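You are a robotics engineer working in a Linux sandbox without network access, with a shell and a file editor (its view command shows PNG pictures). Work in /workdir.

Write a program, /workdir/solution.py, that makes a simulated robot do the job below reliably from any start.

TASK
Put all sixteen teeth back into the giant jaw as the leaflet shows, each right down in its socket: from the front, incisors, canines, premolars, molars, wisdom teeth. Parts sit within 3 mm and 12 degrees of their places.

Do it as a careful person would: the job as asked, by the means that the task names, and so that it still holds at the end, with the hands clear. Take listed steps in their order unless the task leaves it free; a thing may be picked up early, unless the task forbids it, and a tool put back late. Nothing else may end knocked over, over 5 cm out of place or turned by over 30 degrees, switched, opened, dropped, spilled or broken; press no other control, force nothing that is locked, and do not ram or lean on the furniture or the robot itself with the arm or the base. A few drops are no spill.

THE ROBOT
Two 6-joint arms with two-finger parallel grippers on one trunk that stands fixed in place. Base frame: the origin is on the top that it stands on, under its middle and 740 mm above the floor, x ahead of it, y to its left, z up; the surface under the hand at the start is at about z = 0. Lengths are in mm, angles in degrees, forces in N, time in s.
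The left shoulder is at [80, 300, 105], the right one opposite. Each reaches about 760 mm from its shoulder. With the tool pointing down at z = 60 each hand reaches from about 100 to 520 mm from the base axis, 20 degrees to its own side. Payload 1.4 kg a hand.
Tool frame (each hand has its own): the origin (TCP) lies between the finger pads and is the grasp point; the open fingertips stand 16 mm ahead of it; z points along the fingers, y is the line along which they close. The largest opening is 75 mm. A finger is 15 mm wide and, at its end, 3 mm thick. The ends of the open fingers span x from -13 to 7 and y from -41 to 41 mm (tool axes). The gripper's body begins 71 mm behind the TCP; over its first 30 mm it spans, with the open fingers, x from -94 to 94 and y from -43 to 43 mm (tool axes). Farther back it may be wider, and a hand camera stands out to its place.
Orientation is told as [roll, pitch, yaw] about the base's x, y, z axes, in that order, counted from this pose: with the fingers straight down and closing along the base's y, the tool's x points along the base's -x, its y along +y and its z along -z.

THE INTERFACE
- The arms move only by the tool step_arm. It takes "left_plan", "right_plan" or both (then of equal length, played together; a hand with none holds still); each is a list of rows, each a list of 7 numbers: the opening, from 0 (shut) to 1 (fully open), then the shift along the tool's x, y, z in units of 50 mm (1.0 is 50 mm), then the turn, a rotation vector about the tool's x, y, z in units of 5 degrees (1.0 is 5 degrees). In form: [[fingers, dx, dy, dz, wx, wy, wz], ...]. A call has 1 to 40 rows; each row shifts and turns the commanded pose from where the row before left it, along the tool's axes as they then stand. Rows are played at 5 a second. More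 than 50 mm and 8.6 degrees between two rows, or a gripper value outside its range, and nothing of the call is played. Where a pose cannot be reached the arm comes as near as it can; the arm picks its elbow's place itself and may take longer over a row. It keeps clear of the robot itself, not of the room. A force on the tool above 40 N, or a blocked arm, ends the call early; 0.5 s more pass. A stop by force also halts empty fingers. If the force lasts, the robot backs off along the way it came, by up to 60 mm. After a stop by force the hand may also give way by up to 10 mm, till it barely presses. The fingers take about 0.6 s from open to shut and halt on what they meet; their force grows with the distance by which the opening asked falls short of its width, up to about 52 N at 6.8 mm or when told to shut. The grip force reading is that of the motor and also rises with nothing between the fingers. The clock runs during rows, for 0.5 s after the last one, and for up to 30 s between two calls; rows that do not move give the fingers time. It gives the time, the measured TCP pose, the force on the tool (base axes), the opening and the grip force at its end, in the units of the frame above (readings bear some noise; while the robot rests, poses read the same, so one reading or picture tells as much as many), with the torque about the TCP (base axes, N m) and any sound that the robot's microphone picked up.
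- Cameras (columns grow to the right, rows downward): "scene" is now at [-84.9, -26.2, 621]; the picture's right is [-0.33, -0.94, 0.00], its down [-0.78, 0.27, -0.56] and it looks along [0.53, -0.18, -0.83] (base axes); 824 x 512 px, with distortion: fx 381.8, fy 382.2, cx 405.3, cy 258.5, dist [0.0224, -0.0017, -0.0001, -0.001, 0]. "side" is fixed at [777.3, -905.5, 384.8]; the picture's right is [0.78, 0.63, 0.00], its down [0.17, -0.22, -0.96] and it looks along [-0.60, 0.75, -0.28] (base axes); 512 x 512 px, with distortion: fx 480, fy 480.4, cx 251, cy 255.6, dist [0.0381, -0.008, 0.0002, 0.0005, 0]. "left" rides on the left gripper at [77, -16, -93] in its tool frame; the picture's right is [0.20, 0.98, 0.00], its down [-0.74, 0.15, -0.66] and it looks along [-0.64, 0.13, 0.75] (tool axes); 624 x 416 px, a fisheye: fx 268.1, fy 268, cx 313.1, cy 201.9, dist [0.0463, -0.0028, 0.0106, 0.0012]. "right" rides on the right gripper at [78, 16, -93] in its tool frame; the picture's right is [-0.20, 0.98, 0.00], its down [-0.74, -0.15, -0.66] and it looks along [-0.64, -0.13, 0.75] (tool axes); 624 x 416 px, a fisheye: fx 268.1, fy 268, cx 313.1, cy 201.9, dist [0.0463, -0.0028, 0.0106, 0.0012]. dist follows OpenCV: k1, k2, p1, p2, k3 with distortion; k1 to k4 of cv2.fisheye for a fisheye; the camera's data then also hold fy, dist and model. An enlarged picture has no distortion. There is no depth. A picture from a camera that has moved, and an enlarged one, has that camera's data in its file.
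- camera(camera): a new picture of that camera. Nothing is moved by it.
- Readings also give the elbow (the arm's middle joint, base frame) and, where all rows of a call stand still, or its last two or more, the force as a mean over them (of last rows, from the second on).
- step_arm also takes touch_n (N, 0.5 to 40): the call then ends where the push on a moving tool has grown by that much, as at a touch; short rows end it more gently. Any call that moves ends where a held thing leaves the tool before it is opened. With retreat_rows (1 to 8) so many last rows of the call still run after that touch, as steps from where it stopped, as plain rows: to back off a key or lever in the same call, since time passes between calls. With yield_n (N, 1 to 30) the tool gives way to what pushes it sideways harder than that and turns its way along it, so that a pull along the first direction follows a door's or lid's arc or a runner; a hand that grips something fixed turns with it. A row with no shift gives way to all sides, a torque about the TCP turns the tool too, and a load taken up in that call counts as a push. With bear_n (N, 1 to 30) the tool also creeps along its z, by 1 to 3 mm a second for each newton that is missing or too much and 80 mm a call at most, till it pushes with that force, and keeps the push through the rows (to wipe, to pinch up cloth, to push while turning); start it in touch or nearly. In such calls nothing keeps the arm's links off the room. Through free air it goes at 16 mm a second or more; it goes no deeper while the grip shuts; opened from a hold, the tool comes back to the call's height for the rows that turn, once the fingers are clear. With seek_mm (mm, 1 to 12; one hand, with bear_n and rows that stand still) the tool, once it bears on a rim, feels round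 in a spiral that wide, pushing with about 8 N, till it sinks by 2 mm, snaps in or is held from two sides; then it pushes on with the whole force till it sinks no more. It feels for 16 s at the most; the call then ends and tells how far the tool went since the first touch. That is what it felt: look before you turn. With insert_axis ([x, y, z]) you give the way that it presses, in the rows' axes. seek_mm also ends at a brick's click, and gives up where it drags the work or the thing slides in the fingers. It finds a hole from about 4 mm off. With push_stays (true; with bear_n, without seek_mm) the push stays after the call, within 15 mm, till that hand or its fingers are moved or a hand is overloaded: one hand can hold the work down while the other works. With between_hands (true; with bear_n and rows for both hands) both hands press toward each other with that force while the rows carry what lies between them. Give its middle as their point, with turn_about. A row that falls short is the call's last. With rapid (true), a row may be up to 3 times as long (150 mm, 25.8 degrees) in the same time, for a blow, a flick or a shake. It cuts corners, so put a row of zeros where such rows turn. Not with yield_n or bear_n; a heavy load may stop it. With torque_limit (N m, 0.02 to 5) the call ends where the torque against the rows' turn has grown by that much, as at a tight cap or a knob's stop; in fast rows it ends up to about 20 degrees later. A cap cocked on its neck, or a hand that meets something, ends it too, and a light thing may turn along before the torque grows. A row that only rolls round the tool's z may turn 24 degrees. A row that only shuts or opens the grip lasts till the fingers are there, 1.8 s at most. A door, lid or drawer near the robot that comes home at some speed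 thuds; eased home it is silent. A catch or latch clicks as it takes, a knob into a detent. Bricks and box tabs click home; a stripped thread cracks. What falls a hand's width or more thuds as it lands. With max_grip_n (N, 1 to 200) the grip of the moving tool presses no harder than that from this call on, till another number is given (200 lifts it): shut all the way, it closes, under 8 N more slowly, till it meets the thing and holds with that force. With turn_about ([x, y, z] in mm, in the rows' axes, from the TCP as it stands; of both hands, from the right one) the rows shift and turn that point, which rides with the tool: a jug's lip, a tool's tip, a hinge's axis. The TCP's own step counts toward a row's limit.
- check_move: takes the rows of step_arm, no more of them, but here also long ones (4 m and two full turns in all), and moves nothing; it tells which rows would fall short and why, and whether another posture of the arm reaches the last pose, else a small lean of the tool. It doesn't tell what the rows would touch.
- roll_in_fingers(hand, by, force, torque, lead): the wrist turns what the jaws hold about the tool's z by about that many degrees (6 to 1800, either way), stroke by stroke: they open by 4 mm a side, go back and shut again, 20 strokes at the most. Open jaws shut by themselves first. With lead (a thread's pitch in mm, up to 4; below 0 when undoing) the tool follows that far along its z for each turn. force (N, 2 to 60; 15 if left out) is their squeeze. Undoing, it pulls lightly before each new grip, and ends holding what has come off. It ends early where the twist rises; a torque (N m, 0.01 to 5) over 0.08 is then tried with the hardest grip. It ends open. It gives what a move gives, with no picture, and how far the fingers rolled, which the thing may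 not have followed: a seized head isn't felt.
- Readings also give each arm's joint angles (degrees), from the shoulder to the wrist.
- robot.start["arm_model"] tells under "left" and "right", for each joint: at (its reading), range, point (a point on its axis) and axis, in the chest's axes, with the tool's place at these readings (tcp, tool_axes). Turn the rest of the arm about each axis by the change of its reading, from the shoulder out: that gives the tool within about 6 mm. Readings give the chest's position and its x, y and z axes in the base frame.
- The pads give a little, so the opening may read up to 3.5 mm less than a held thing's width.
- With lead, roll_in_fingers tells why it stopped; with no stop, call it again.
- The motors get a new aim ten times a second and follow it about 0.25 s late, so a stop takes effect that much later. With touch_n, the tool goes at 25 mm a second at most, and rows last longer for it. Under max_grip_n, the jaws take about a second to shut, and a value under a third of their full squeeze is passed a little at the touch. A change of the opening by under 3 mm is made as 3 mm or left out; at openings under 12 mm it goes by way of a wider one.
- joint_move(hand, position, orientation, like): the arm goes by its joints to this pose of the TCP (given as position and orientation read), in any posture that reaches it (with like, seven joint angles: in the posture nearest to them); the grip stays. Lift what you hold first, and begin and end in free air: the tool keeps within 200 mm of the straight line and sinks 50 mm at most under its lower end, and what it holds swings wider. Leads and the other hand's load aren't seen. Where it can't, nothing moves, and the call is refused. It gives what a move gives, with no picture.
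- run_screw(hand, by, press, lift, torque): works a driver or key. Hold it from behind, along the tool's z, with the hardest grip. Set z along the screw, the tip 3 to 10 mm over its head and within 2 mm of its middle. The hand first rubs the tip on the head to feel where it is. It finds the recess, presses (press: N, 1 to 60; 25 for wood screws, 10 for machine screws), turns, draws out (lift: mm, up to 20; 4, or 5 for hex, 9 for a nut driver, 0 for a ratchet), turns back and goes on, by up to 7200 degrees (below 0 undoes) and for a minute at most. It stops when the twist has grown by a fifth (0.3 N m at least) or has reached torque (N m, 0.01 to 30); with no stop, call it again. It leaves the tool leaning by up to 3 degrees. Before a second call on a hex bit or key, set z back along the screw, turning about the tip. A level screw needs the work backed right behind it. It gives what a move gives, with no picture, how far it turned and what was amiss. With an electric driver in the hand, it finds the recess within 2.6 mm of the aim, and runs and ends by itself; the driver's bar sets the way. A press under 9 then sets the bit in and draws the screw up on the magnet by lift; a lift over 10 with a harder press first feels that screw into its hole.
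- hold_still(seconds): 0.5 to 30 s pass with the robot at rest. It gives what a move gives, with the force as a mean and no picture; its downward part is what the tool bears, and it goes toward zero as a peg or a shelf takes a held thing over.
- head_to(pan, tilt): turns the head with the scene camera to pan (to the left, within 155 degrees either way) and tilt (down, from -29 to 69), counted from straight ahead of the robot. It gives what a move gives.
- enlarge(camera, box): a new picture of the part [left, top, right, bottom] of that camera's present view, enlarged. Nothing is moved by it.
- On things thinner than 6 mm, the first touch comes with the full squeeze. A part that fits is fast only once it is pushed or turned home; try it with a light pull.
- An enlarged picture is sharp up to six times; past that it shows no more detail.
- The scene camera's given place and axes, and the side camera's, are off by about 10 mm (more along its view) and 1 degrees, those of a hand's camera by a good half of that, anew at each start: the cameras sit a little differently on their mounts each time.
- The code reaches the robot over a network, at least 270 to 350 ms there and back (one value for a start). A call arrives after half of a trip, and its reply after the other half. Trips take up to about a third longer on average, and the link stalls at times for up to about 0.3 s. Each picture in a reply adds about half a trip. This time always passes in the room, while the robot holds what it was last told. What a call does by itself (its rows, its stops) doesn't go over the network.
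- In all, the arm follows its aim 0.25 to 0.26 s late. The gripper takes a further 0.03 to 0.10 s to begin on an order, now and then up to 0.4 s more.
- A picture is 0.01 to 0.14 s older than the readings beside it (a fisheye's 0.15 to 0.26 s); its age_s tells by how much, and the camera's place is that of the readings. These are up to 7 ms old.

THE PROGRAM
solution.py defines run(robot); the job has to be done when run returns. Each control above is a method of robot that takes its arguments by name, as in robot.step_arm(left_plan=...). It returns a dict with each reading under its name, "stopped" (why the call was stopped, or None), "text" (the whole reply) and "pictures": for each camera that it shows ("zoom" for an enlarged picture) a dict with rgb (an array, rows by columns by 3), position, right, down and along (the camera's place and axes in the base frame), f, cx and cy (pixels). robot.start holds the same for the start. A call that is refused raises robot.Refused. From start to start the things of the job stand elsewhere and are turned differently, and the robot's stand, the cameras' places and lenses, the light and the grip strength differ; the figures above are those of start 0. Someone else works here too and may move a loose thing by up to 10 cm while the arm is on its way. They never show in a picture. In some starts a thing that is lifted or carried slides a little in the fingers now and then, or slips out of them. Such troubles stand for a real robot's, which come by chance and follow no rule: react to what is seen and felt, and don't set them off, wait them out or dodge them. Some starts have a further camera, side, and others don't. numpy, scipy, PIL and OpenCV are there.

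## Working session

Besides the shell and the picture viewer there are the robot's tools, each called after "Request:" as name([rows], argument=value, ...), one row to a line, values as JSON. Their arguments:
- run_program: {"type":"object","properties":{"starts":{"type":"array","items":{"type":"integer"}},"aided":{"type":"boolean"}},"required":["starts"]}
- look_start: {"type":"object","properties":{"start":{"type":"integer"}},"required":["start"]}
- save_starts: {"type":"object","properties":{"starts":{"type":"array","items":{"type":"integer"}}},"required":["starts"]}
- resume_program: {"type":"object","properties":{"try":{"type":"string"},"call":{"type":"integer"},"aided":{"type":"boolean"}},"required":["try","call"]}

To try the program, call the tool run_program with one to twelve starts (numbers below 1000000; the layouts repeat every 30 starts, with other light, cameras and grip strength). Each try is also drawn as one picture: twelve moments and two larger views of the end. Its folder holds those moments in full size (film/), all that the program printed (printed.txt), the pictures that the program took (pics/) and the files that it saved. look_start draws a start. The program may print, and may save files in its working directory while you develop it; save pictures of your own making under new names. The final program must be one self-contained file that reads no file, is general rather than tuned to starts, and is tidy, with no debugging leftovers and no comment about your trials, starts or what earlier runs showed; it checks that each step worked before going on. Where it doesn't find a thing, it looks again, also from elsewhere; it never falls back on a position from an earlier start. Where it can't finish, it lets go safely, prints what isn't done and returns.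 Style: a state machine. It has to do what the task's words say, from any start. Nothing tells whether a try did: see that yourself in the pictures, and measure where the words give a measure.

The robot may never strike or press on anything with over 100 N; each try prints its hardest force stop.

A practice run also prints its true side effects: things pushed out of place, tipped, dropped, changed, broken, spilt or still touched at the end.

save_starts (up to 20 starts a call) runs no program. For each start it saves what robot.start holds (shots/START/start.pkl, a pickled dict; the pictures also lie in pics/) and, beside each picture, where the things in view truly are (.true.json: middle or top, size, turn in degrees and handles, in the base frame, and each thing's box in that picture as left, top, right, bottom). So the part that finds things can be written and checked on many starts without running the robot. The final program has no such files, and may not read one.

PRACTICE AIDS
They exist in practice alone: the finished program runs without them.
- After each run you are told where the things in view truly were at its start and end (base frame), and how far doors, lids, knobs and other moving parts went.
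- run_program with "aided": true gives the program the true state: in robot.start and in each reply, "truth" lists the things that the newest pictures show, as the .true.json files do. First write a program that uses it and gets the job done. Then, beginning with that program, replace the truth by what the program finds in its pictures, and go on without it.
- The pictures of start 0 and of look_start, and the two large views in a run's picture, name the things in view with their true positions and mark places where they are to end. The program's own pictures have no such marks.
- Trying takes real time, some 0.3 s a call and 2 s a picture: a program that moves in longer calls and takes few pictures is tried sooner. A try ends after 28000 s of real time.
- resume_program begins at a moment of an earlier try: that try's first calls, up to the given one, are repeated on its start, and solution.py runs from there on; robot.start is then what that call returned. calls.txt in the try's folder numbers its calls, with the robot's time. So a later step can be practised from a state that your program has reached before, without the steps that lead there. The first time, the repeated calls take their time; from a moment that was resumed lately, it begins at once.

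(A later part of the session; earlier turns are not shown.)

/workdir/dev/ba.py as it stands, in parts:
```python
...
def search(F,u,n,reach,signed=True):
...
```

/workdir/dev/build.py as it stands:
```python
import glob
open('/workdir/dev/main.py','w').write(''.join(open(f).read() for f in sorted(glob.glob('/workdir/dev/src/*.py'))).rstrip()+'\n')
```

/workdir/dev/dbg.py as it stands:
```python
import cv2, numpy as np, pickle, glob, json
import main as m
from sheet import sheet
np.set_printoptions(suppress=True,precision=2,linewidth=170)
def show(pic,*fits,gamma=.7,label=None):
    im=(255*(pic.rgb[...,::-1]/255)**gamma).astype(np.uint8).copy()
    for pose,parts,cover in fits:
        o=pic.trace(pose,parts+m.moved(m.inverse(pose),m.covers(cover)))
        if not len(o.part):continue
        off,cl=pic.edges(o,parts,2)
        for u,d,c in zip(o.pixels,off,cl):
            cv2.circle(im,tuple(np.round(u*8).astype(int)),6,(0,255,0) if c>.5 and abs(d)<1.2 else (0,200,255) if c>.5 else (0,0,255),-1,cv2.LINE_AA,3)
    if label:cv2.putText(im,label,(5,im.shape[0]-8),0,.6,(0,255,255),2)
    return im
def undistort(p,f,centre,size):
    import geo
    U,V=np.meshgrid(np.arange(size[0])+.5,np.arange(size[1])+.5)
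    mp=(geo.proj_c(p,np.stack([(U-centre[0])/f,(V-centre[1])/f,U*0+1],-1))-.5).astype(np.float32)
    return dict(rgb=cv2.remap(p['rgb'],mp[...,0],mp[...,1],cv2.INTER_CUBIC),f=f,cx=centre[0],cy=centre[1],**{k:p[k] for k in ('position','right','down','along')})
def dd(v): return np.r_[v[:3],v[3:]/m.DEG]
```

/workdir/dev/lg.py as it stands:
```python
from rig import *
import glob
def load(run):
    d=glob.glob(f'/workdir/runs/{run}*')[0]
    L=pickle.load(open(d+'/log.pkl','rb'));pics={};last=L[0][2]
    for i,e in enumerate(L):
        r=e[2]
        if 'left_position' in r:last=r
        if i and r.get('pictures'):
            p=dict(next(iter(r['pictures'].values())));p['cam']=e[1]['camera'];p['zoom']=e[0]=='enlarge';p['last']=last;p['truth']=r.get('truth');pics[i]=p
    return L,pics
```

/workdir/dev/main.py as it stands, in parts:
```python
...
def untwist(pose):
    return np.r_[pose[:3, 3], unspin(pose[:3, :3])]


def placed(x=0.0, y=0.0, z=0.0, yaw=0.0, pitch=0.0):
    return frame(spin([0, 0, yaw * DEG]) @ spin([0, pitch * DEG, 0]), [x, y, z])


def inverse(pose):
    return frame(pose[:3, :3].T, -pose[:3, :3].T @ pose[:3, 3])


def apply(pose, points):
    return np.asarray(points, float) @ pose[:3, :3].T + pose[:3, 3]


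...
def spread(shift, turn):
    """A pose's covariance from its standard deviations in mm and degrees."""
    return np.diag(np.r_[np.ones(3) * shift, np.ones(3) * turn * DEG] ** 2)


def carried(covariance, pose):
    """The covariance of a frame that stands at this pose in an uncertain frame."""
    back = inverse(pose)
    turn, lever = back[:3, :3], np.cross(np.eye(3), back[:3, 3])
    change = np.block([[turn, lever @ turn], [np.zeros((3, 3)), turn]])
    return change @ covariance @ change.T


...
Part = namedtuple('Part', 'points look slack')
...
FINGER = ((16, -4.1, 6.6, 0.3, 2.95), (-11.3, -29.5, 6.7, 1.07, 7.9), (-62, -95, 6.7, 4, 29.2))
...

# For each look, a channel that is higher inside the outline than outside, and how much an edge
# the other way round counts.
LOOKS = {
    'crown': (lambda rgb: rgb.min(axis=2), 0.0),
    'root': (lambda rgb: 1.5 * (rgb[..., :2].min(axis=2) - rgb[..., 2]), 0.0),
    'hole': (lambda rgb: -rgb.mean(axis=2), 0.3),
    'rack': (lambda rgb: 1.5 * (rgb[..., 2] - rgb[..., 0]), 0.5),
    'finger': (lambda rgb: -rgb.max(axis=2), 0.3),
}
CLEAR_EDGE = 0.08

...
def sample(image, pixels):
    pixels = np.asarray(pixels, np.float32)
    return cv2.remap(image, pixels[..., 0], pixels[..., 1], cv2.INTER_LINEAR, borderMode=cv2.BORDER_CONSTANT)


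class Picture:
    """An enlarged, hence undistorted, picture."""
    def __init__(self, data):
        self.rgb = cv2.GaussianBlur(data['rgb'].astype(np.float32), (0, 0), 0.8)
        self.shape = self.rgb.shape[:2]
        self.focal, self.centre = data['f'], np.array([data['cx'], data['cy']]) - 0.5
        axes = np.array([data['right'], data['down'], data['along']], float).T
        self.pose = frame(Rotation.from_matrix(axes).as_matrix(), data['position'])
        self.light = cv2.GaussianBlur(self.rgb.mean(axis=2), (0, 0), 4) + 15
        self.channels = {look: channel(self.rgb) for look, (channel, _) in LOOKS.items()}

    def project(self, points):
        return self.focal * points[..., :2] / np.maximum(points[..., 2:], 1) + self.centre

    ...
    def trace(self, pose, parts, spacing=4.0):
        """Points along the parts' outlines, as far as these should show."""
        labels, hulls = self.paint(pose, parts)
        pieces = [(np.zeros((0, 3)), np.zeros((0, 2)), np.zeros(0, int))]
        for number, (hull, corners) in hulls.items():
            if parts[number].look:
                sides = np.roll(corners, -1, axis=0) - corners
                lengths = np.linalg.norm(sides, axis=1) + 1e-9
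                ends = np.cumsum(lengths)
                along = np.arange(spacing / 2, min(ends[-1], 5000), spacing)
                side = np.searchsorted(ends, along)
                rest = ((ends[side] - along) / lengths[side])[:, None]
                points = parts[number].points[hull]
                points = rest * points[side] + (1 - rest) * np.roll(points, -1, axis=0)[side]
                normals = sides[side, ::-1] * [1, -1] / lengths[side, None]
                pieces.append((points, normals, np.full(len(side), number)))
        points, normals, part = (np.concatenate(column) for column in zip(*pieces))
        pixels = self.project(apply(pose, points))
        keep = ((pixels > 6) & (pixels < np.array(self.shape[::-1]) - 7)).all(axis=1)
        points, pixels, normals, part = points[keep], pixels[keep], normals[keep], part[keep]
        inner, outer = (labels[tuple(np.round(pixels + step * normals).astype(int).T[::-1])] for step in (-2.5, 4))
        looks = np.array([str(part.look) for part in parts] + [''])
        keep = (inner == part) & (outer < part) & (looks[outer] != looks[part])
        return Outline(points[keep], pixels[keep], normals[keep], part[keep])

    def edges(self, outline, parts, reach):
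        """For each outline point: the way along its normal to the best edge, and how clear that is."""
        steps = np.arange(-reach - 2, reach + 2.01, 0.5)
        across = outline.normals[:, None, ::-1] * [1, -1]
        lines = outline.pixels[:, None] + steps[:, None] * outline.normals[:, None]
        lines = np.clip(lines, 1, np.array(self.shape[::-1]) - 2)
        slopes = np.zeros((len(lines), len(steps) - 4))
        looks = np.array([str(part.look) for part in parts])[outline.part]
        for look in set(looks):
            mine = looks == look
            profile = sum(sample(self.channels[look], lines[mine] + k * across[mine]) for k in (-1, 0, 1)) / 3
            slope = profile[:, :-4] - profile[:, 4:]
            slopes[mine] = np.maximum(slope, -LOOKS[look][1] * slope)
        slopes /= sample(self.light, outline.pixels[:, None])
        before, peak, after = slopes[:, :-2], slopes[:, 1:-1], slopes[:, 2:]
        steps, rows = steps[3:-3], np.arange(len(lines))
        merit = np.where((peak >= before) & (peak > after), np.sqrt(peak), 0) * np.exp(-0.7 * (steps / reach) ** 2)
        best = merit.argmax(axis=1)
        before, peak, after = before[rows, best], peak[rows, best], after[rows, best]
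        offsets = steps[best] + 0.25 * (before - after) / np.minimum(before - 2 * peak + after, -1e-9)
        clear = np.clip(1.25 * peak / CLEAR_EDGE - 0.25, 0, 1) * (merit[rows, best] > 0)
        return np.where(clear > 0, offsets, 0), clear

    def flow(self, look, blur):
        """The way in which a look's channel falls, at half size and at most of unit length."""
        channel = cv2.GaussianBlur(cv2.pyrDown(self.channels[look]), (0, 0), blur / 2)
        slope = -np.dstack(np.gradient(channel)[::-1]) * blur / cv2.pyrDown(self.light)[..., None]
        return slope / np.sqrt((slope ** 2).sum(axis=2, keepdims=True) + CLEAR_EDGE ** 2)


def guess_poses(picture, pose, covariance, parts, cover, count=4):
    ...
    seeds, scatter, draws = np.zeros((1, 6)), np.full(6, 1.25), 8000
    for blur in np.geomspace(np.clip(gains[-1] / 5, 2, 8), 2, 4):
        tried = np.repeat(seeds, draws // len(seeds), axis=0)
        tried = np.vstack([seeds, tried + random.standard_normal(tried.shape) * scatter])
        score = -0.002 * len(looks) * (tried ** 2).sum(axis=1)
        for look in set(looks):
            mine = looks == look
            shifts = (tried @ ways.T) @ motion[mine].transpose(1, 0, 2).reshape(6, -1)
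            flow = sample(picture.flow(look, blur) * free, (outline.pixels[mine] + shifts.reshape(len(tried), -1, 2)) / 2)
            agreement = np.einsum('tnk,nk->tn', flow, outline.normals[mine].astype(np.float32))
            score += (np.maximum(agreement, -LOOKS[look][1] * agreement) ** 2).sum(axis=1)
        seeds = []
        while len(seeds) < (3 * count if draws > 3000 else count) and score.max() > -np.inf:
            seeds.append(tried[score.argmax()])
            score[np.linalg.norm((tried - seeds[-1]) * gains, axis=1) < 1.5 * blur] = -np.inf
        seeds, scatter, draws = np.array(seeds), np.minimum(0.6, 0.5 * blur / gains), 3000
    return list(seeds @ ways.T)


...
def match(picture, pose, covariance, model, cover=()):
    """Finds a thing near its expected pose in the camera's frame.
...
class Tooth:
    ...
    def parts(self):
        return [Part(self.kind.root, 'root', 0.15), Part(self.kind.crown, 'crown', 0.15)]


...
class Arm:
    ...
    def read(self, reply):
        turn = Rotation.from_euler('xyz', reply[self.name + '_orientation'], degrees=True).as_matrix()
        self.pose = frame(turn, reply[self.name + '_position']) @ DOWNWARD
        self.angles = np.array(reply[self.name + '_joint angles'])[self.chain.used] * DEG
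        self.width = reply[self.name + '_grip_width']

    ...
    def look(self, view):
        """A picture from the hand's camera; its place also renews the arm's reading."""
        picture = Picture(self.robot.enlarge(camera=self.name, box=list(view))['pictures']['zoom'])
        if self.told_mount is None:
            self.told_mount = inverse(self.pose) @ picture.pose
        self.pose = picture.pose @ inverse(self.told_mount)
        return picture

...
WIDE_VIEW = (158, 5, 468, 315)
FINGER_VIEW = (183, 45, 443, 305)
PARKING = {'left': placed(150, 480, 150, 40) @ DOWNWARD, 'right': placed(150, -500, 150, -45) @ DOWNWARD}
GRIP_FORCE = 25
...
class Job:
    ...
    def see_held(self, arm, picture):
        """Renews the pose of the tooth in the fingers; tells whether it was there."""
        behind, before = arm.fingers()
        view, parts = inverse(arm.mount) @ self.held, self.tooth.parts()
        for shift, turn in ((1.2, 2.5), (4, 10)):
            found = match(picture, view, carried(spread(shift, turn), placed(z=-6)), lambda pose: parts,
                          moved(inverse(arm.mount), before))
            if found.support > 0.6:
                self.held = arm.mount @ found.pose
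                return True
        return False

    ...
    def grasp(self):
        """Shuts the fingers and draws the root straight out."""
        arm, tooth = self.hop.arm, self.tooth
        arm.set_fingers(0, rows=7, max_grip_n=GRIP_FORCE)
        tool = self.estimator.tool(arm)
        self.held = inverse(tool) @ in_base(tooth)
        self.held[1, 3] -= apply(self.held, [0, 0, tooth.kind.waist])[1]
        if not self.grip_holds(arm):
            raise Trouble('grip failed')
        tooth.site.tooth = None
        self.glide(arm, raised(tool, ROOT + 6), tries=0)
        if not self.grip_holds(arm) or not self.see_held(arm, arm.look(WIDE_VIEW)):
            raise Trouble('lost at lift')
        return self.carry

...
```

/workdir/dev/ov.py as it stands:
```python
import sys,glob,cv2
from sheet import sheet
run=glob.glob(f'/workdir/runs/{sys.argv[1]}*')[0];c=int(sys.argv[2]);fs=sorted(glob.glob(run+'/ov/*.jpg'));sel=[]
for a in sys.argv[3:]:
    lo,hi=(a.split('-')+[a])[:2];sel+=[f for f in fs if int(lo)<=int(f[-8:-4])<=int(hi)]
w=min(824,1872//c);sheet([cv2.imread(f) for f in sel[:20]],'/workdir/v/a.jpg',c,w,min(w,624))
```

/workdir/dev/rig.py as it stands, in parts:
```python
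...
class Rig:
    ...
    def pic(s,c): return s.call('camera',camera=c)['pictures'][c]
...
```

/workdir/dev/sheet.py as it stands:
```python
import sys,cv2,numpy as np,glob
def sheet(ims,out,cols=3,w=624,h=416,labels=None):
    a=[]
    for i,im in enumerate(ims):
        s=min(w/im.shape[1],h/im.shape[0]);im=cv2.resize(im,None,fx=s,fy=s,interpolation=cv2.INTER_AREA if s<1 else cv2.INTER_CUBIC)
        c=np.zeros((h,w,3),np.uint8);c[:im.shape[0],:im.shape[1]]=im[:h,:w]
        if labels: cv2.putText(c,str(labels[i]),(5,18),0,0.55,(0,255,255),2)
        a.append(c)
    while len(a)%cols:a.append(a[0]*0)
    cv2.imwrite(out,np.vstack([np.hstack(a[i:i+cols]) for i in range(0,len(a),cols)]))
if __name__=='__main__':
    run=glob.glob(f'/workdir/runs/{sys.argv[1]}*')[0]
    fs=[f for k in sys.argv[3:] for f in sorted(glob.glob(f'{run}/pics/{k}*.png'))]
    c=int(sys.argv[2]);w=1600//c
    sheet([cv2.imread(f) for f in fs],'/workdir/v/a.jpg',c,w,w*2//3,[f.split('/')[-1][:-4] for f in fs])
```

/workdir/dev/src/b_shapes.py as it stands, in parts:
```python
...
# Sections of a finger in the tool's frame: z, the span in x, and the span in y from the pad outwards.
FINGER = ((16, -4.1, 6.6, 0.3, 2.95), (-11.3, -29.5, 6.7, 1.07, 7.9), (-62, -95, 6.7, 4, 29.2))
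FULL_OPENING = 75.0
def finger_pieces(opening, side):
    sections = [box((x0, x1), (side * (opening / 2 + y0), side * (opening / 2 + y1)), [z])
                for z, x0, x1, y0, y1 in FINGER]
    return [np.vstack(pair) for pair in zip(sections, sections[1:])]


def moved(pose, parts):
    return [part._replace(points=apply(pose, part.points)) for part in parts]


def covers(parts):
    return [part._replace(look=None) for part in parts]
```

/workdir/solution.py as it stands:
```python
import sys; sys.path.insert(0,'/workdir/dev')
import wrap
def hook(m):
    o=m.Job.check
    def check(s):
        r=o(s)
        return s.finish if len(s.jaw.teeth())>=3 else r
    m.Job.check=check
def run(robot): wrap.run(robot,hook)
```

```bash
cd /workdir/dev; cat >> dbg.py <<'EOF'
def loadlog(run):
    d=glob.glob(f'/workdir/runs/{run}*')[0];L=pickle.load(open(d+'/log.pkl','rb'))
    calls=[e for e in L if e[0]!='match'];fits=[e for e in L if e[0]=='match']
    return calls,fits
def getpic(calls,n):
    p=dict(next(iter(calls[n][2]['pictures'].values())));p['rgb']=cv2.imdecode(p['rgb'],1);return m.Picture(p)
def crop(im,c,r,k=3):
    x,y=int(c[0]),int(c[1]);im=cv2.copyMakeBorder(im,r,r,r,r,0)
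    return cv2.resize(im[y:y+2*r,x:x+2*r],None,fx=k,fy=k,interpolation=cv2.INTER_CUBIC)
EOF
python - <<'EOF'
from dbg import *
C,F=loadlog('008');pic=getpic(C,45);f=[e for e in F if e[1]['n']==45][0]
parts=[m.Part(*p) for p in f[1]['parts']];cover=[m.Part(p,None,0) for p in f[1]['cover']]
c=pic.project(f[1]['pose'][:3,3])
ims=[crop(show(pic),c,100),crop(show(pic,(f[2]['pose'],parts,cover)),c,100),crop(cv2.cvtColor(np.clip(pic.channels['root']*3+100,0,255).astype(np.uint8),8),c,100)]
from lg import load
L,P=load('007')
for i,p in P.items():
    if p['zoom'] and L[i][1]['box']==[240,110,380,250]: ims.append(show(m.Picture(p)))
sheet(ims,'../v/a.jpg',3,600,600)
EOF
```

```text
(no output)
```

View /workdir/v/a.jpg

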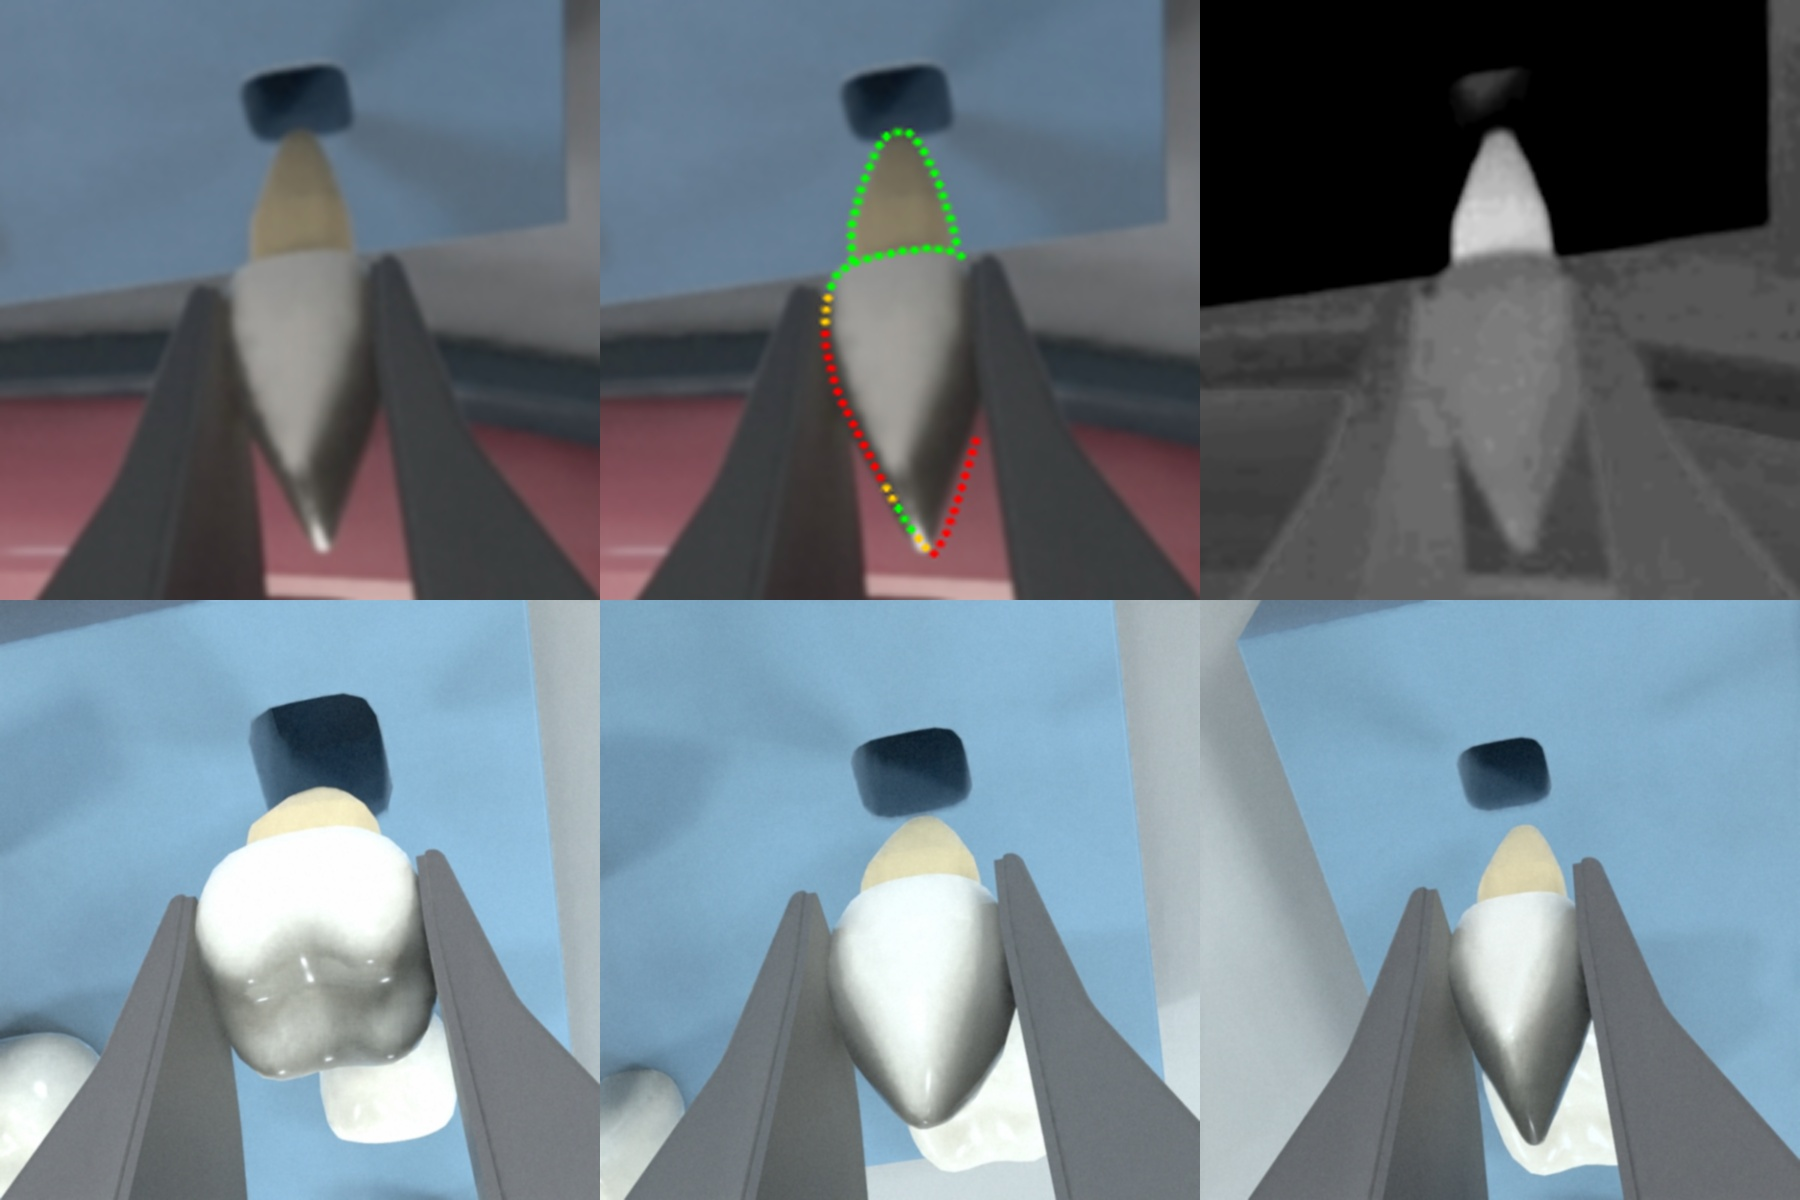

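```bash
cd /workdir/dev; cat > ed.py <<'EOF'
def sub(p,*pairs):
    p='/workdir/dev/src/'+[f for f in sorted(__import__('os').listdir('/workdir/dev/src')) if f.startswith(p)][0]
    s=open(p).read()
    for a,b in zip(pairs[::2],pairs[1::2]):
        assert s.count(a)==1,(s.count(a),a)
        s=s.replace(a,b)
    open(p,'w').write(s)
EOF
python - <<'EOF'
from ed import sub
sub('c','''# For each look, a channel that is higher inside the outline than outside, and how much an edge
# the other way round counts.
LOOKS = {
    'crown': (lambda rgb: rgb.min(axis=2), 0.0),
    'root': (lambda rgb: 1.5 * (rgb[..., :2].min(axis=2) - rgb[..., 2]), 0.0),
    'hole': (lambda rgb: -rgb.mean(axis=2), 0.3),
    'rack': (lambda rgb: 1.5 * (rgb[..., 2] - rgb[..., 0]), 0.5),
    'finger': (lambda rgb: -rgb.max(axis=2), 0.3),
}
''','''CHANNELS = {
    'white': lambda red, green, blue: np.minimum(np.minimum(red, green), blue),
    'plain': lambda red, green, blue: -np.maximum(red - np.maximum(green, blue), blue - red).clip(0),
    'tan': lambda red, green, blue: 1.5 * (np.minimum(red, green) - blue),
    'blue': lambda red, green, blue: 1.5 * (blue - red),
    'dark': lambda red, green, blue: -(red + green + blue) / 3,
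}
# For each look, the channels that are higher inside the outline than outside, each with how much an
# edge the other way round counts. The first one serves for the coarse search.
LOOKS = {
    'crown': (('white', 0.0), ('plain', 0.0)),
    'shaded crown': (('white', 0.8), ('plain', 0.0)),
    'root': (('tan', 0.0),),
    'hole': (('dark', 0.3),),
    'rack': (('blue', 0.5),),
    'finger': (('dark', 0.3),),
}
''','''{look: channel(self.rgb) for look, (channel, _) in LOOKS.items()}''','''{name: channel(*cv2.split(self.rgb)) for name, channel in CHANNELS.items()}''',
'''            profile = sum(sample(self.channels[look], lines[mine] + k * across[mine]) for k in (-1, 0, 1)) / 3
            slope = profile[:, :-4] - profile[:, 4:]
            slopes[mine] = np.maximum(slope, -LOOKS[look][1] * slope)
''','''            for name, reverse in LOOKS[look]:
                profile = sum(sample(self.channels[name], lines[mine] + k * across[mine]) for k in (-1, 0, 1)) / 3
                slope = profile[:, :-4] - profile[:, 4:]
                slopes[mine] = np.hypot(slopes[mine], np.maximum(slope, -reverse * slope))
''','''    def flow(self, look, blur):
        """The way in which a look's channel falls, at half size and at most of unit length."""
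        channel = cv2.GaussianBlur(cv2.pyrDown(self.channels[look])''','''    def flow(self, name, blur):
        """The way in which a channel falls, at half size and at most of unit length."""
        channel = cv2.GaussianBlur(cv2.pyrDown(self.channels[name])''',
'''            mine = looks == look
            shifts''','''            mine, (name, reverse) = looks == look, LOOKS[look][0]
            shifts''','picture.flow(look, blur)','picture.flow(name, blur)','-LOOKS[look][1] * agreement','-reverse * agreement',
"(looks[outer] != looks[part])","(looks[outer] != looks[part]) & (looks[outer] != 'None')")
sub('d',"Part(self.kind.crown, 'crown', 0.15)]","Part(self.kind.crown, 'shaded crown', 0.15)]")
sub('h','''        view, parts = inverse(arm.mount) @ self.held, self.tooth.parts()
        for shift, turn in ((1.2, 2.5), (4, 10)):
            found = match(picture, view, carried(spread(shift, turn), placed(z=-6)), lambda pose: parts,
                          moved(inverse(arm.mount), before))
''','''        tool = inverse(arm.mount)
        pinch = placed(*apply(self.held, [0, 0, self.tooth.kind.waist]))
        for shift, turn in ((0.7, 3), (4, 12)):
            play = carried(spread(np.array([shift, 0.4, shift]), np.array([0.6, 1, 0.6]) * turn), inverse(pinch) @ self.held)
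            found = match(picture, tool @ self.held, play,
                          lambda view: moved(inverse(view) @ tool, covers(behind)) + self.tooth.parts(), moved(tool, before))
''',"placed(150, -500, 150, -45)","placed(170, -590, 150, -50)","FINGER_VIEW = ","HELD_VIEW = (228, 75, 398, 245)\nFINGER_VIEW = ",
"not self.see_held(arm, arm.look(WIDE_VIEW))","not self.see_held(arm, arm.look(HELD_VIEW))")
EOF
python build.py; python - <<'EOF'
from dbg import *
C,F=loadlog('008')
for y0 in (4,5,6,7,8,9):
    m.FINGER=m.FINGER[:2]+((-62,-95,6.7,y0,29.2),);o=[]
    for n in (9,11):
        pic=getpic(C,n);f=[e for e in F if e[1]['n']==n][0][1]
        r=m.match(pic,f['pose'],f['cov'],lambda v:[m.Part(q,'finger',.15) for s in (1,-1) for q in m.finger_pieces(75,s)])
        o+=[round(r.support,2),dd(m.untwist(m.inverse(f['pose'])@r.pose))]
    print(y0,*o)
EOF
```

```text
4 0.74 [-2.45 -0.03 -8.55 -0.62 -0.11  0.27] 0.7 [ 2.62 -4.64 -1.17 -0.27  0.14  0.19]
5 0.74 [-2.43 -0.03 -8.61 -0.63 -0.14  0.23] 0.7 [ 2.65 -4.65 -1.26 -0.25  0.11  0.21]
6 0.77 [-2.36 -0.08 -8.7  -0.7  -0.19  0.04] 0.72 [ 2.7  -4.6  -1.38 -0.18  0.05  0.38]
7 0.81 [-2.36 -0.08 -8.7  -0.69 -0.18  0.06] 0.77 [ 2.71 -4.57 -1.4  -0.16  0.02  0.44]
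8 0.83 [-2.42 -0.01 -8.68 -0.61 -0.17  0.28] 0.82 [ 2.66 -4.65 -1.32 -0.27  0.08  0.2 ]
9 0.84 [-2.49  0.06 -8.62 -0.53 -0.14  0.5 ] 0.83 [ 2.59 -4.76 -1.18 -0.41  0.13 -0.12]
```

```bash
cd /workdir/dev; sed -i 's/(-62, -95, 6.7, 4, 29.2)/(-62, -95, 6.7, 8, 29.2)/' src/b_shapes.py; python build.py; sed -i 's/>=3 else/>=16 else/' ../solution.py
```

```text
(no output)
```

Request:
run_program(starts=[0], aided=true)

```text
start 0: the program ran to its end; ended at 140 s after 72 calls; force stops 0; side effects: none; picture: runs/009_start0/film.png
truly, at the start (base frame, mm): premolar tooth middle [287.0, 196.0, 32.0], turned -90.0 degrees; incisor tooth middle [287.0, 140.0, 34.0], turned -90.0 degrees; molar tooth middle [287.0, 84.0, 31.0], turned -90.0 degrees; canine tooth middle [287.0, 28.0, 37.0], turned -90.0 degrees; molar tooth middle [353.0, 196.0, 31.0], turned -90.0 degrees; wisdom tooth middle [353.0, 140.0, 30.0], turned -90.0 degrees; incisor tooth middle [353.0, 84.0, 34.0], turned -90.0 degrees; premolar tooth middle [353.0, 28.0, 32.0], turned -90.0 degrees; incisor tooth middle [287.0, -348.0, 34.0], turned -90.0 degrees; molar tooth middle [287.0, -404.0, 31.0], turned -90.0 degrees; premolar tooth middle [287.0, -460.0, 32.0], turned -90.0 degrees; incisor tooth middle [287.0, -516.0, 34.0], turned -90.0 degrees; wisdom tooth middle [353.0, -348.0, 30.0], turned -90.0 degrees; premolar tooth middle [353.0, -404.0, 32.0], turned -90.0 degrees; canine tooth middle [353.0, -460.0, 37.0], turned -90.0 degrees; molar tooth middle [353.0, -516.0, 31.0], turned -90.0 degrees
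truly, at the end (base frame, mm): premolar tooth middle [287.0, 196.0, 32.0], turned -90.0 degrees; incisor tooth middle [287.0, 140.0, 34.0], turned -90.0 degrees; molar tooth middle [287.0, 84.0, 31.0], turned -90.0 degrees; canine tooth middle [287.0, 28.0, 37.0], turned -90.0 degrees; molar tooth middle [353.0, 196.0, 31.0], turned -90.0 degrees; wisdom tooth middle [353.0, 140.0, 30.0], turned -90.0 degrees; incisor tooth middle [353.0, 84.0, 34.0], turned -90.0 degrees; premolar tooth middle [353.0, 28.0, 32.0], turned -90.0 degrees; incisor tooth middle [223.0, -170.0, 48.0], turned -84.0 degrees; molar tooth middle [287.0, -404.0, 31.0], turned -90.0 degrees; premolar tooth middle [287.0, -460.0, 32.0], turned -90.0 degrees; incisor tooth middle [287.0, -516.0, 34.0], turned -90.0 degrees; wisdom tooth middle [353.0, -348.0, 30.0], turned -90.0 degrees; premolar tooth middle [353.0, -404.0, 32.0], turned -90.0 degrees; canine tooth middle [353.0, -460.0, 37.0], turned -90.0 degrees; molar tooth middle [353.0, -516.0, 31.0], turned -90.0 degrees
7 -0.3 -3.1] F [0.7, -0.5, -1.1] w 26.0 0.0 
[  64  121.2]       play r 4 pos [ 226.4 -173.   110.7] lag [ 0.4  0.1 -2.2] F [-0.7, 0.1, -0.3] w 26.0 0.1 
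[  64  121.2]     glide 3 calls, off [1.1 0.3 0.8] 0.1 
[  64  121.2] insert -> check 0.0s held vs plan [-0.86 -0.11  1.34 -0.62 -1.23 -1.21] w 26.0 TRUE incis [223.0, -170.0, 48.0] yaw -84.0 tilt 0 foot 21.0
[  65  121.2]    locate: sup 0.92 n 358 d [-0.14  0.4   0.31  0.05  0.04  0.09] sd [0.7 0.7 0.7 0.2 0.2 0.2] -> [0.1 0.1 0.1 0.1 0.1 0. ] 0.2s
[  65  121.2]    see_standing: sup 0.97 n 50 d [ 0.26  0.53  0.06 -0.44 -0.07 -0.22] sd [0.7 0.7 4.  1.5 1.5 3. ] -> [0.5 0.2 0.7 0.9 1.4 2.4] 0.1s
[  65  121.2] check -> choose 0.3s seat [ 0.26  0.53  0.06 -0.44 -0.07 -0.22] TRUE incis [223.0, -170.0, 48.0] yaw -84.0 tilt 0 foot 21.0
[  65  121.2] choose -> approach 0.1s =========== incisor [354.  82.  33.] -> [ 220. -151.   47.] right turn 180 lean 15
[  66  125.8]       play r 14 pos [354.   81.3  84.4] lag [ 1.2 -2.9 -3.4] F [0.7, 1.2, 1.0] w 33.0 0.1 
[  67  125.8]    locate: sup 0.88 n 686 d [-0.48  2.17  4.23  0.5  -0.19 -0.33] sd [6.9 5.3 2.7 0.5 0.5 1.3] -> [0.1 0.1 0.2 0.1 0.2 0.1] 0.3s
[  67  125.8]    see_standing: sup 0.96 n 54 d [ 0.09 -0.02  0.03 -0.11 -0.01  0.06] sd [1.  1.  0.5 1.  1.  3. ] -> [0.4 0.2 0.4 0.7 1.  2.1] 0.0s
[  68  127.9]       play r 3 pos [353.   82.5  84.7] lag [ 1.7 -4.5  4.1] F [-0.8, -1.0, -1.0] w 33.0 0.1 STOP stopped in row 2 (right hand): the force on the tool changed by as much as was asked; the commanded pose now l
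[  68  127.9]     glide 1 calls, off [ 1.3 -3.6 15. ] 0.7 STOP
[  69  127.9]    locate: sup 0.87 n 702 d [ 0.29 -0.46 -0.19  0.   -0.06 -0.03] sd [0.3 0.3 0.3 0.1 0.2 0.1] -> [0.1 0.1 0.1 0.1 0.1 0.1] 0.0s
[  69  127.9]    see_standing: sup 0.96 n 54 d [ 0.12 -0.   -0.02 -0.1   0.01 -0.1 ] sd [1.  1.  0.5 1.  1.  3. ] -> [0.4 0.2 0.4 0.7 1.  2.1] 0.1s
[  70  129.7]       play r 3 pos [354.2  83.1  83.6] lag [ 1.7 -0.5  5.7] F [2.5, 3.0, 1.2] w 33.0 0.0 STOP stopped in row 2 (right hand): the force on the tool changed by as much as was asked; the commanded pose now l
[  70  129.7]     glide 1 calls, off [ 2.2 -2.5 26.1] 0.4 STOP
[  70  129.7] approach -> grasp 0.5s 
[  71  132.9]       play r 7 pos [353.5  83.8  84.3] lag [-0.7  0.7  0.7] F [-0.2, 0.1, 0.3] w 0.0 0.1 
Stopped: grip failed
[  72  139.6]       play r 29 pos [ 171.6 -589.7  148.8] lag [ 1.6  0.3 -1.2] F [0.0, 1.3, -1.1] w 0.0 0.1 
[  72  139.6] finish -> None 0.0s 
[  72  139.6] END real 104
```

```bash
cd /workdir/dev; sed -n '/choose -> approach/,$p' ../runs/009*/printed.txt | cut -c1-260; python ov.py 009 4 40-100
```

```text
[  30   70.3] choose -> approach 0.0s =========== incisor [ 282. -348.   33.] -> [ 218. -170.   47.] right turn 180 lean 10
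[  31   74.8]       play r 14 pos [ 285.7 -354.9   88.8] lag [-1.4 -0.9  0.8] F [0.2, -0.1, 0.8] w 33.4 0.1 
[  32   74.8]    locate: sup 0.97 n 284 d [-0.58 -0.95 -0.18 -0.    0.01  0.12] sd [2.2 1.8 1.5 0.4 0.4 0.3] -> [0.2 0.2 0.4 0.3 0.2 0.1] 0.1s
[  32   74.8]    see_standing: sup 0.97 n 52 d [ 0.08  0.03  0.04 -0.02 -0.08  0.37] sd [1.  1.  0.5 1.  1.  3. ] -> [0.4 0.2 0.4 0.8 0.9 2.1] 0.1s
[  33   76.9]       play r 3 pos [ 286.1 -355.2   81.9] lag [-1.1 -1.3  1.5] F [-0.2, -1.0, 0.6] w 33.4 0.1 
[  34   78.6]       play r 4 pos [ 287.6 -354.4   73.7] lag [ 0.1 -0.4  1.6] F [1.0, -0.3, 0.3] w 33.4 0.0 
[  35   80.0]       play r 3 pos [ 286.4 -354.1   66. ] lag [-0.2  0.7  1.8] F [-0.2, 0.9, 0.3] w 33.4 0.0 
[  35   80.0]     glide 3 calls, off [-0.2  1.2  0.2] 0.2 
[  36   80.0]    locate: sup 0.94 n 305 d [-0.38 -0.02 -0.2   0.01  0.04 -0.01] sd [0.6 0.5 0.7 0.3 0.3 0.2] -> [0.2 0.2 0.4 0.2 0.2 0.1] 0.1s
[  36   80.0]    see_standing: sup 0.86 n 59 d [-0.02  0.02 -0.02  0.04 -0.07  0.02] sd [1.  1.  0.5 1.  1.  3. ] -> [0.4 0.2 0.4 0.7 1.  2.2] 0.1s
[  37   82.2]       play r 3 pos [ 286.3 -354.3   59.9] lag [-0.   0.7  1.7] F [1.0, 0.4, 0.9] w 33.4 0.0 
[  38   83.6]       play r 3 pos [ 285.7 -355.5   54.3] lag [-0.6  0.4  2.4] F [-0.3, -0.4, 0.5] w 33.4 0.1 
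[  39   84.8]       play r 2 pos [ 285.7 -355.4   54.3] lag [-1.1  0.3  3. ] F [-0.6, 0.1, 1.1] w 33.4 0.0 
[  40   86.0]       play r 2 pos [ 286.3 -355.1   52.1] lag [-1.1  0.5  1.4] F [-0.2, 0.5, 0.4] w 33.4 0.1 
[  41   87.3]       play r 2 pos [ 285.9 -355.5   51.9] lag [-1.5  0.3 -0.2] F [-1.1, -0.3, 0.0] w 33.4 0.1 
[  41   87.3]     glide 5 calls, off [-0.4 -0.2 -1.7] 0.2 
[  41   87.3] approach -> grasp 0.5s 
[  42   90.1]       play r 7 pos [ 286.1 -355.6   51.9] lag [-1.3  0.2 -0.2] F [-0.6, -0.4, 0.2] w 16.0 25.7 
[  43   91.7]       play r 4 pos [ 286.5 -355.1   57.7] lag [-0.9  0.7 -2.4] F [0.8, -0.3, -0.1] w 16.0 25.3 
[  44   93.4]       play r 4 pos [ 286.9 -355.8   67.8] lag [-0.   0.4 -2.3] F [0.4, 0.2, -0.9] w 16.0 25.8 
[  45   95.0]       play r 4 pos [ 286.  -355.6   75. ] lag [-0.1  0.4 -3.3] F [0.2, -0.7, -0.8] w 16.0 25.3 
[  46   96.6]       play r 4 pos [ 286.  -355.6   84.5] lag [-0.1  0.4 -2.6] F [0.3, 0.9, 0.6] w 16.0 25.3 
[  46   96.6]     glide 4 calls, off [ 0.  -0.   0.5] 0.0 
[  47   96.6]    see_held: sup 0.88 n 140 d [-0.29 -0.05 -0.31 -0.67 -0.71 -0.57] sd [0.8 0.5 0.7 1.8 3.  1.8] -> [0.4 0.1 0.4 0.3 0.5 1.4] 0.1s
[  47   96.6] grasp -> carry 0.1s held vs plan [-0.6  -0.06  1.44 -0.68 -0.99 -0.37] w 16.0 TRUE incis [287.0, -348.0, 66.0] yaw -90.0 tilt 0 foot 39.0
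[  48  100.1]       play r 10 pos [ 221.2 -173.2  103.7] lag [-3.  -0.4 -1.1] F [0.3, -0.8, -0.5] w 16.0 25.1 
[  48  100.1] carry -> align 0.0s 
[  49  100.1]    see_held: sup 0.96 n 59 d [-0.16 -0.02 -0.01  0.09 -0.01 -0.34] sd [0.8 0.5 0.7 1.8 3.  1.8] -> [0.4 0.1 0.4 0.3 0.6 1.5] 0.0s
[  49  100.1]    locate: sup 0.97 n 323 d [ 0.79  0.01  0.16  0.   -0.02  0.04] sd [1.3 1.5 1.4 0.3 0.3 0.4] -> [0.1 0.1 0.1 0.1 0.1 0. ] 0.1s
[  50  102.0]       play r 2 pos [ 224.8 -171.9  103.9] lag [-2.6 -0.2 -0.9] F [0.6, 0.2, -0.3] w 16.0 25.5 
[  50  102.0]     glide 1 calls, off [-0.5  1.   0.4] 0.2 
[  51  103.5]       play r 3 pos [ 226.2 -171.2   98.9] lag [-1.7  1.5  0.9] F [-0.2, 0.3, 0.9] w 16.0 25.4 
[  51  103.5]     glide 1 calls, off [0.9 1.7 1.9] 0.5 
[  52  103.5]    see_held: sup 0.94 n 60 d [-0.07 -0.04 -0.04 -0.05  0.06 -0.3 ] sd [0.8 0.5 0.7 1.8 3.  1.8] -> [0.4 0.1 0.4 0.3 0.6 1.5] 0.0s
[  52  103.5]    locate: sup 0.96 n 331 d [ 0.42 -0.63 -0.05  0.06 -0.   -0.19] sd [0.4 0.4 0.4 0.1 0.1 0.1] -> [0.1 0.1 0.1 0.1 0.1 0. ] 0.0s
[  53  105.3]       play r 2 pos [ 225.8 -173.1   96.4] lag [-0.9  1.4  0.2] F [-0.2, 0.6, -0.4] w 16.0 25.6 
[  53  105.3]     glide 1 calls, off [ 0.1  0.3 -0.6] 0.3 
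[  54  105.3]    see_held: sup 0.94 n 60 d [-0.03  0.01 -0.04  0.01 -0.27 -0.2 ] sd [0.8 0.5 0.7 1.8 3.  1.8] -> [0.4 0.1 0.4 0.3 0.6 1.5] 0.0s
[  54  105.3]    locate: sup 0.97 n 323 d [ 0.13 -0.14 -0.09  0.01  0.02 -0.04] sd [0.3 0.4 0.4 0.1 0.1 0.1] -> [0.1 0.1 0.1 0.1 0.1 0. ] 0.0s
[  54  105.3] align -> insert 0.4s held vs plan [-0.86 -0.11  1.34 -0.62 -1.23 -1.21] w 16.0 TRUE incis [223.0, -170.0, 78.0] yaw -82.0 tilt 1 foot 51.0 off [ 0.31  0.96 29.23  0.12 -0.42  0.1 ]
[  55  107.3]       play r 3 pos [ 225.3 -173.8   91.6] lag [-1.1  0.6  0.9] F [0.1, 1.4, 0.4] w 16.0 25.6 
[  56  108.7]       play r 3 pos [ 226.2 -173.5   85.4] lag [-1.   0.7  0.8] F [-0.1, 0.1, -0.4] w 16.0 25.3 
[  57  110.2]       play r 3 pos [ 225.5 -173.6   79.8] lag [-1.4  0.7  0.7] F [-1.2, 0.8, -0.5] w 16.0 24.9 
[  58  111.4]       play r 2 pos [ 225.7 -173.9   79.8] lag [-1.5  0.4  0.6] F [0.3, -0.2, -0.2] w 16.0 25.6 
[  58  111.4]     glide 4 calls, off [-0.2 -0.3 -0.1] 0.1 
[  59  112.9]       play r 3 pos [ 225.8 -173.5   77.6] lag [-1.5  0.6  2.5] F [-1.0, 0.7, 2.9] w 16.0 25.3 
[  60  114.3]       play r 3 pos [ 225.5 -173.3   78. ] lag [-1.9  1.   8.8] F [-0.2, 0.5, -0.1] w 16.0 26.0 STOP stopped in row 3 (right hand): the force on the tool changed by as much as was asked; the commanded pose now l
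[  60  114.3]     glide 2 calls, off [-0.4  0.2 10.6] 0.2 STOP
[  61  116.1]       play r 4 pos [ 225.4 -173.2   77.9] lag [-0.1  0.1 -0.1] F [0.1, -0.2, 0.8] w 26.0 0.1 
[  62  117.8]       play r 4 pos [ 224.8 -173.3   86.3] lag [-0.7  0.  -2.4] F [1.1, 1.0, -0.2] w 26.0 0.1 
[  63  119.6]       play r 5 pos [ 225.2 -173.6   98.3] lag [-0.7 -0.3 -3.1] F [0.7, -0.5, -1.1] w 26.0 0.0 
[  64  121.2]       play r 4 pos [ 226.4 -173.   110.7] lag [ 0.4  0.1 -2.2] F [-0.7, 0.1, -0.3] w 26.0 0.1 
[  64  121.2]     glide 3 calls, off [1.1 0.3 0.8] 0.1 
[  64  121.2] insert -> check 0.0s held vs plan [-0.86 -0.11  1.34 -0.62 -1.23 -1.21] w 26.0 TRUE incis [223.0, -170.0, 48.0] yaw -84.0 tilt 0 foot 21.0
[  65  121.2]    locate: sup 0.92 n 358 d [-0.14  0.4   0.31  0.05  0.04  0.09] sd [0.7 0.7 0.7 0.2 0.2 0.2] -> [0.1 0.1 0.1 0.1 0.1 0. ] 0.2s
[  65  121.2]    see_standing: sup 0.97 n 50 d [ 0.26  0.53  0.06 -0.44 -0.07 -0.22] sd [0.7 0.7 4.  1.5 1.5 3. ] -> [0.5 0.2 0.7 0.9 1.4 2.4] 0.1s
[  65  121.2] check -> choose 0.3s seat [ 0.26  0.53  0.06 -0.44 -0.07 -0.22] TRUE incis [223.0, -170.0, 48.0] yaw -84.0 tilt 0 foot 21.0
[  65  121.2] choose -> approach 0.1s =========== incisor [354.  82.  33.] -> [ 220. -151.   47.] right turn 180 lean 15
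[  66  125.8]       play r 14 pos [354.   81.3  84.4] lag [ 1.2 -2.9 -3.4] F [0.7, 1.2, 1.0] w 33.0 0.1 
[  67  125.8]    locate: sup 0.88 n 686 d [-0.48  2.17  4.23  0.5  -0.19 -0.33] sd [6.9 5.3 2.7 0.5 0.5 1.3] -> [0.1 0.1 0.2 0.1 0.2 0.1] 0.3s
[  67  125.8]    see_standing: sup 0.96 n 54 d [ 0.09 -0.02  0.03 -0.11 -0.01  0.06] sd [1.  1.  0.5 1.  1.  3. ] -> [0.4 0.2 0.4 0.7 1.  2.1] 0.0s
[  68  127.9]       play r 3 pos [353.   82.5  84.7] lag [ 1.7 -4.5  4.1] F [-0.8, -1.0, -1.0] w 33.0 0.1 STOP stopped in row 2 (right hand): the force on the tool changed by as much as was asked; the commanded pose now l
[  68  127.9]     glide 1 calls, off [ 1.3 -3.6 15. ] 0.7 STOP
[  69  127.9]    locate: sup 0.87 n 702 d [ 0.29 -0.46 -0.19  0.   -0.06 -0.03] sd [0.3 0.3 0.3 0.1 0.2 0.1] -> [0.1 0.1 0.1 0.1 0.1 0.1] 0.0s
[  69  127.9]    see_standing: sup 0.96 n 54 d [ 0.12 -0.   -0.02 -0.1   0.01 -0.1 ] sd [1.  1.  0.5 1.  1.  3. ] -> [0.4 0.2 0.4 0.7 1.  2.1] 0.1s
[  70  129.7]       play r 3 pos [354.2  83.1  83.6] lag [ 1.7 -0.5  5.7] F [2.5, 3.0, 1.2] w 33.0 0.0 STOP stopped in row 2 (right hand): the force on the tool changed by as much as was asked; the commanded pose now l
[  70  129.7]     glide 1 calls, off [ 2.2 -2.5 26.1] 0.4 STOP
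[  70  129.7] approach -> grasp 0.5s 
[  71  132.9]       play r 7 pos [353.5  83.8  84.3] lag [-0.7  0.7  0.7] F [-0.2, 0.1, 0.3] w 0.0 0.1 
Stopped: grip failed
[  72  139.6]       play r 29 pos [ 171.6 -589.7  148.8] lag [ 1.6  0.3 -1.2] F [0.0, 1.3, -1.1] w 0.0 0.1 
[  72  139.6] finish -> None 0.0s 
[  72  139.6] END real 104
```

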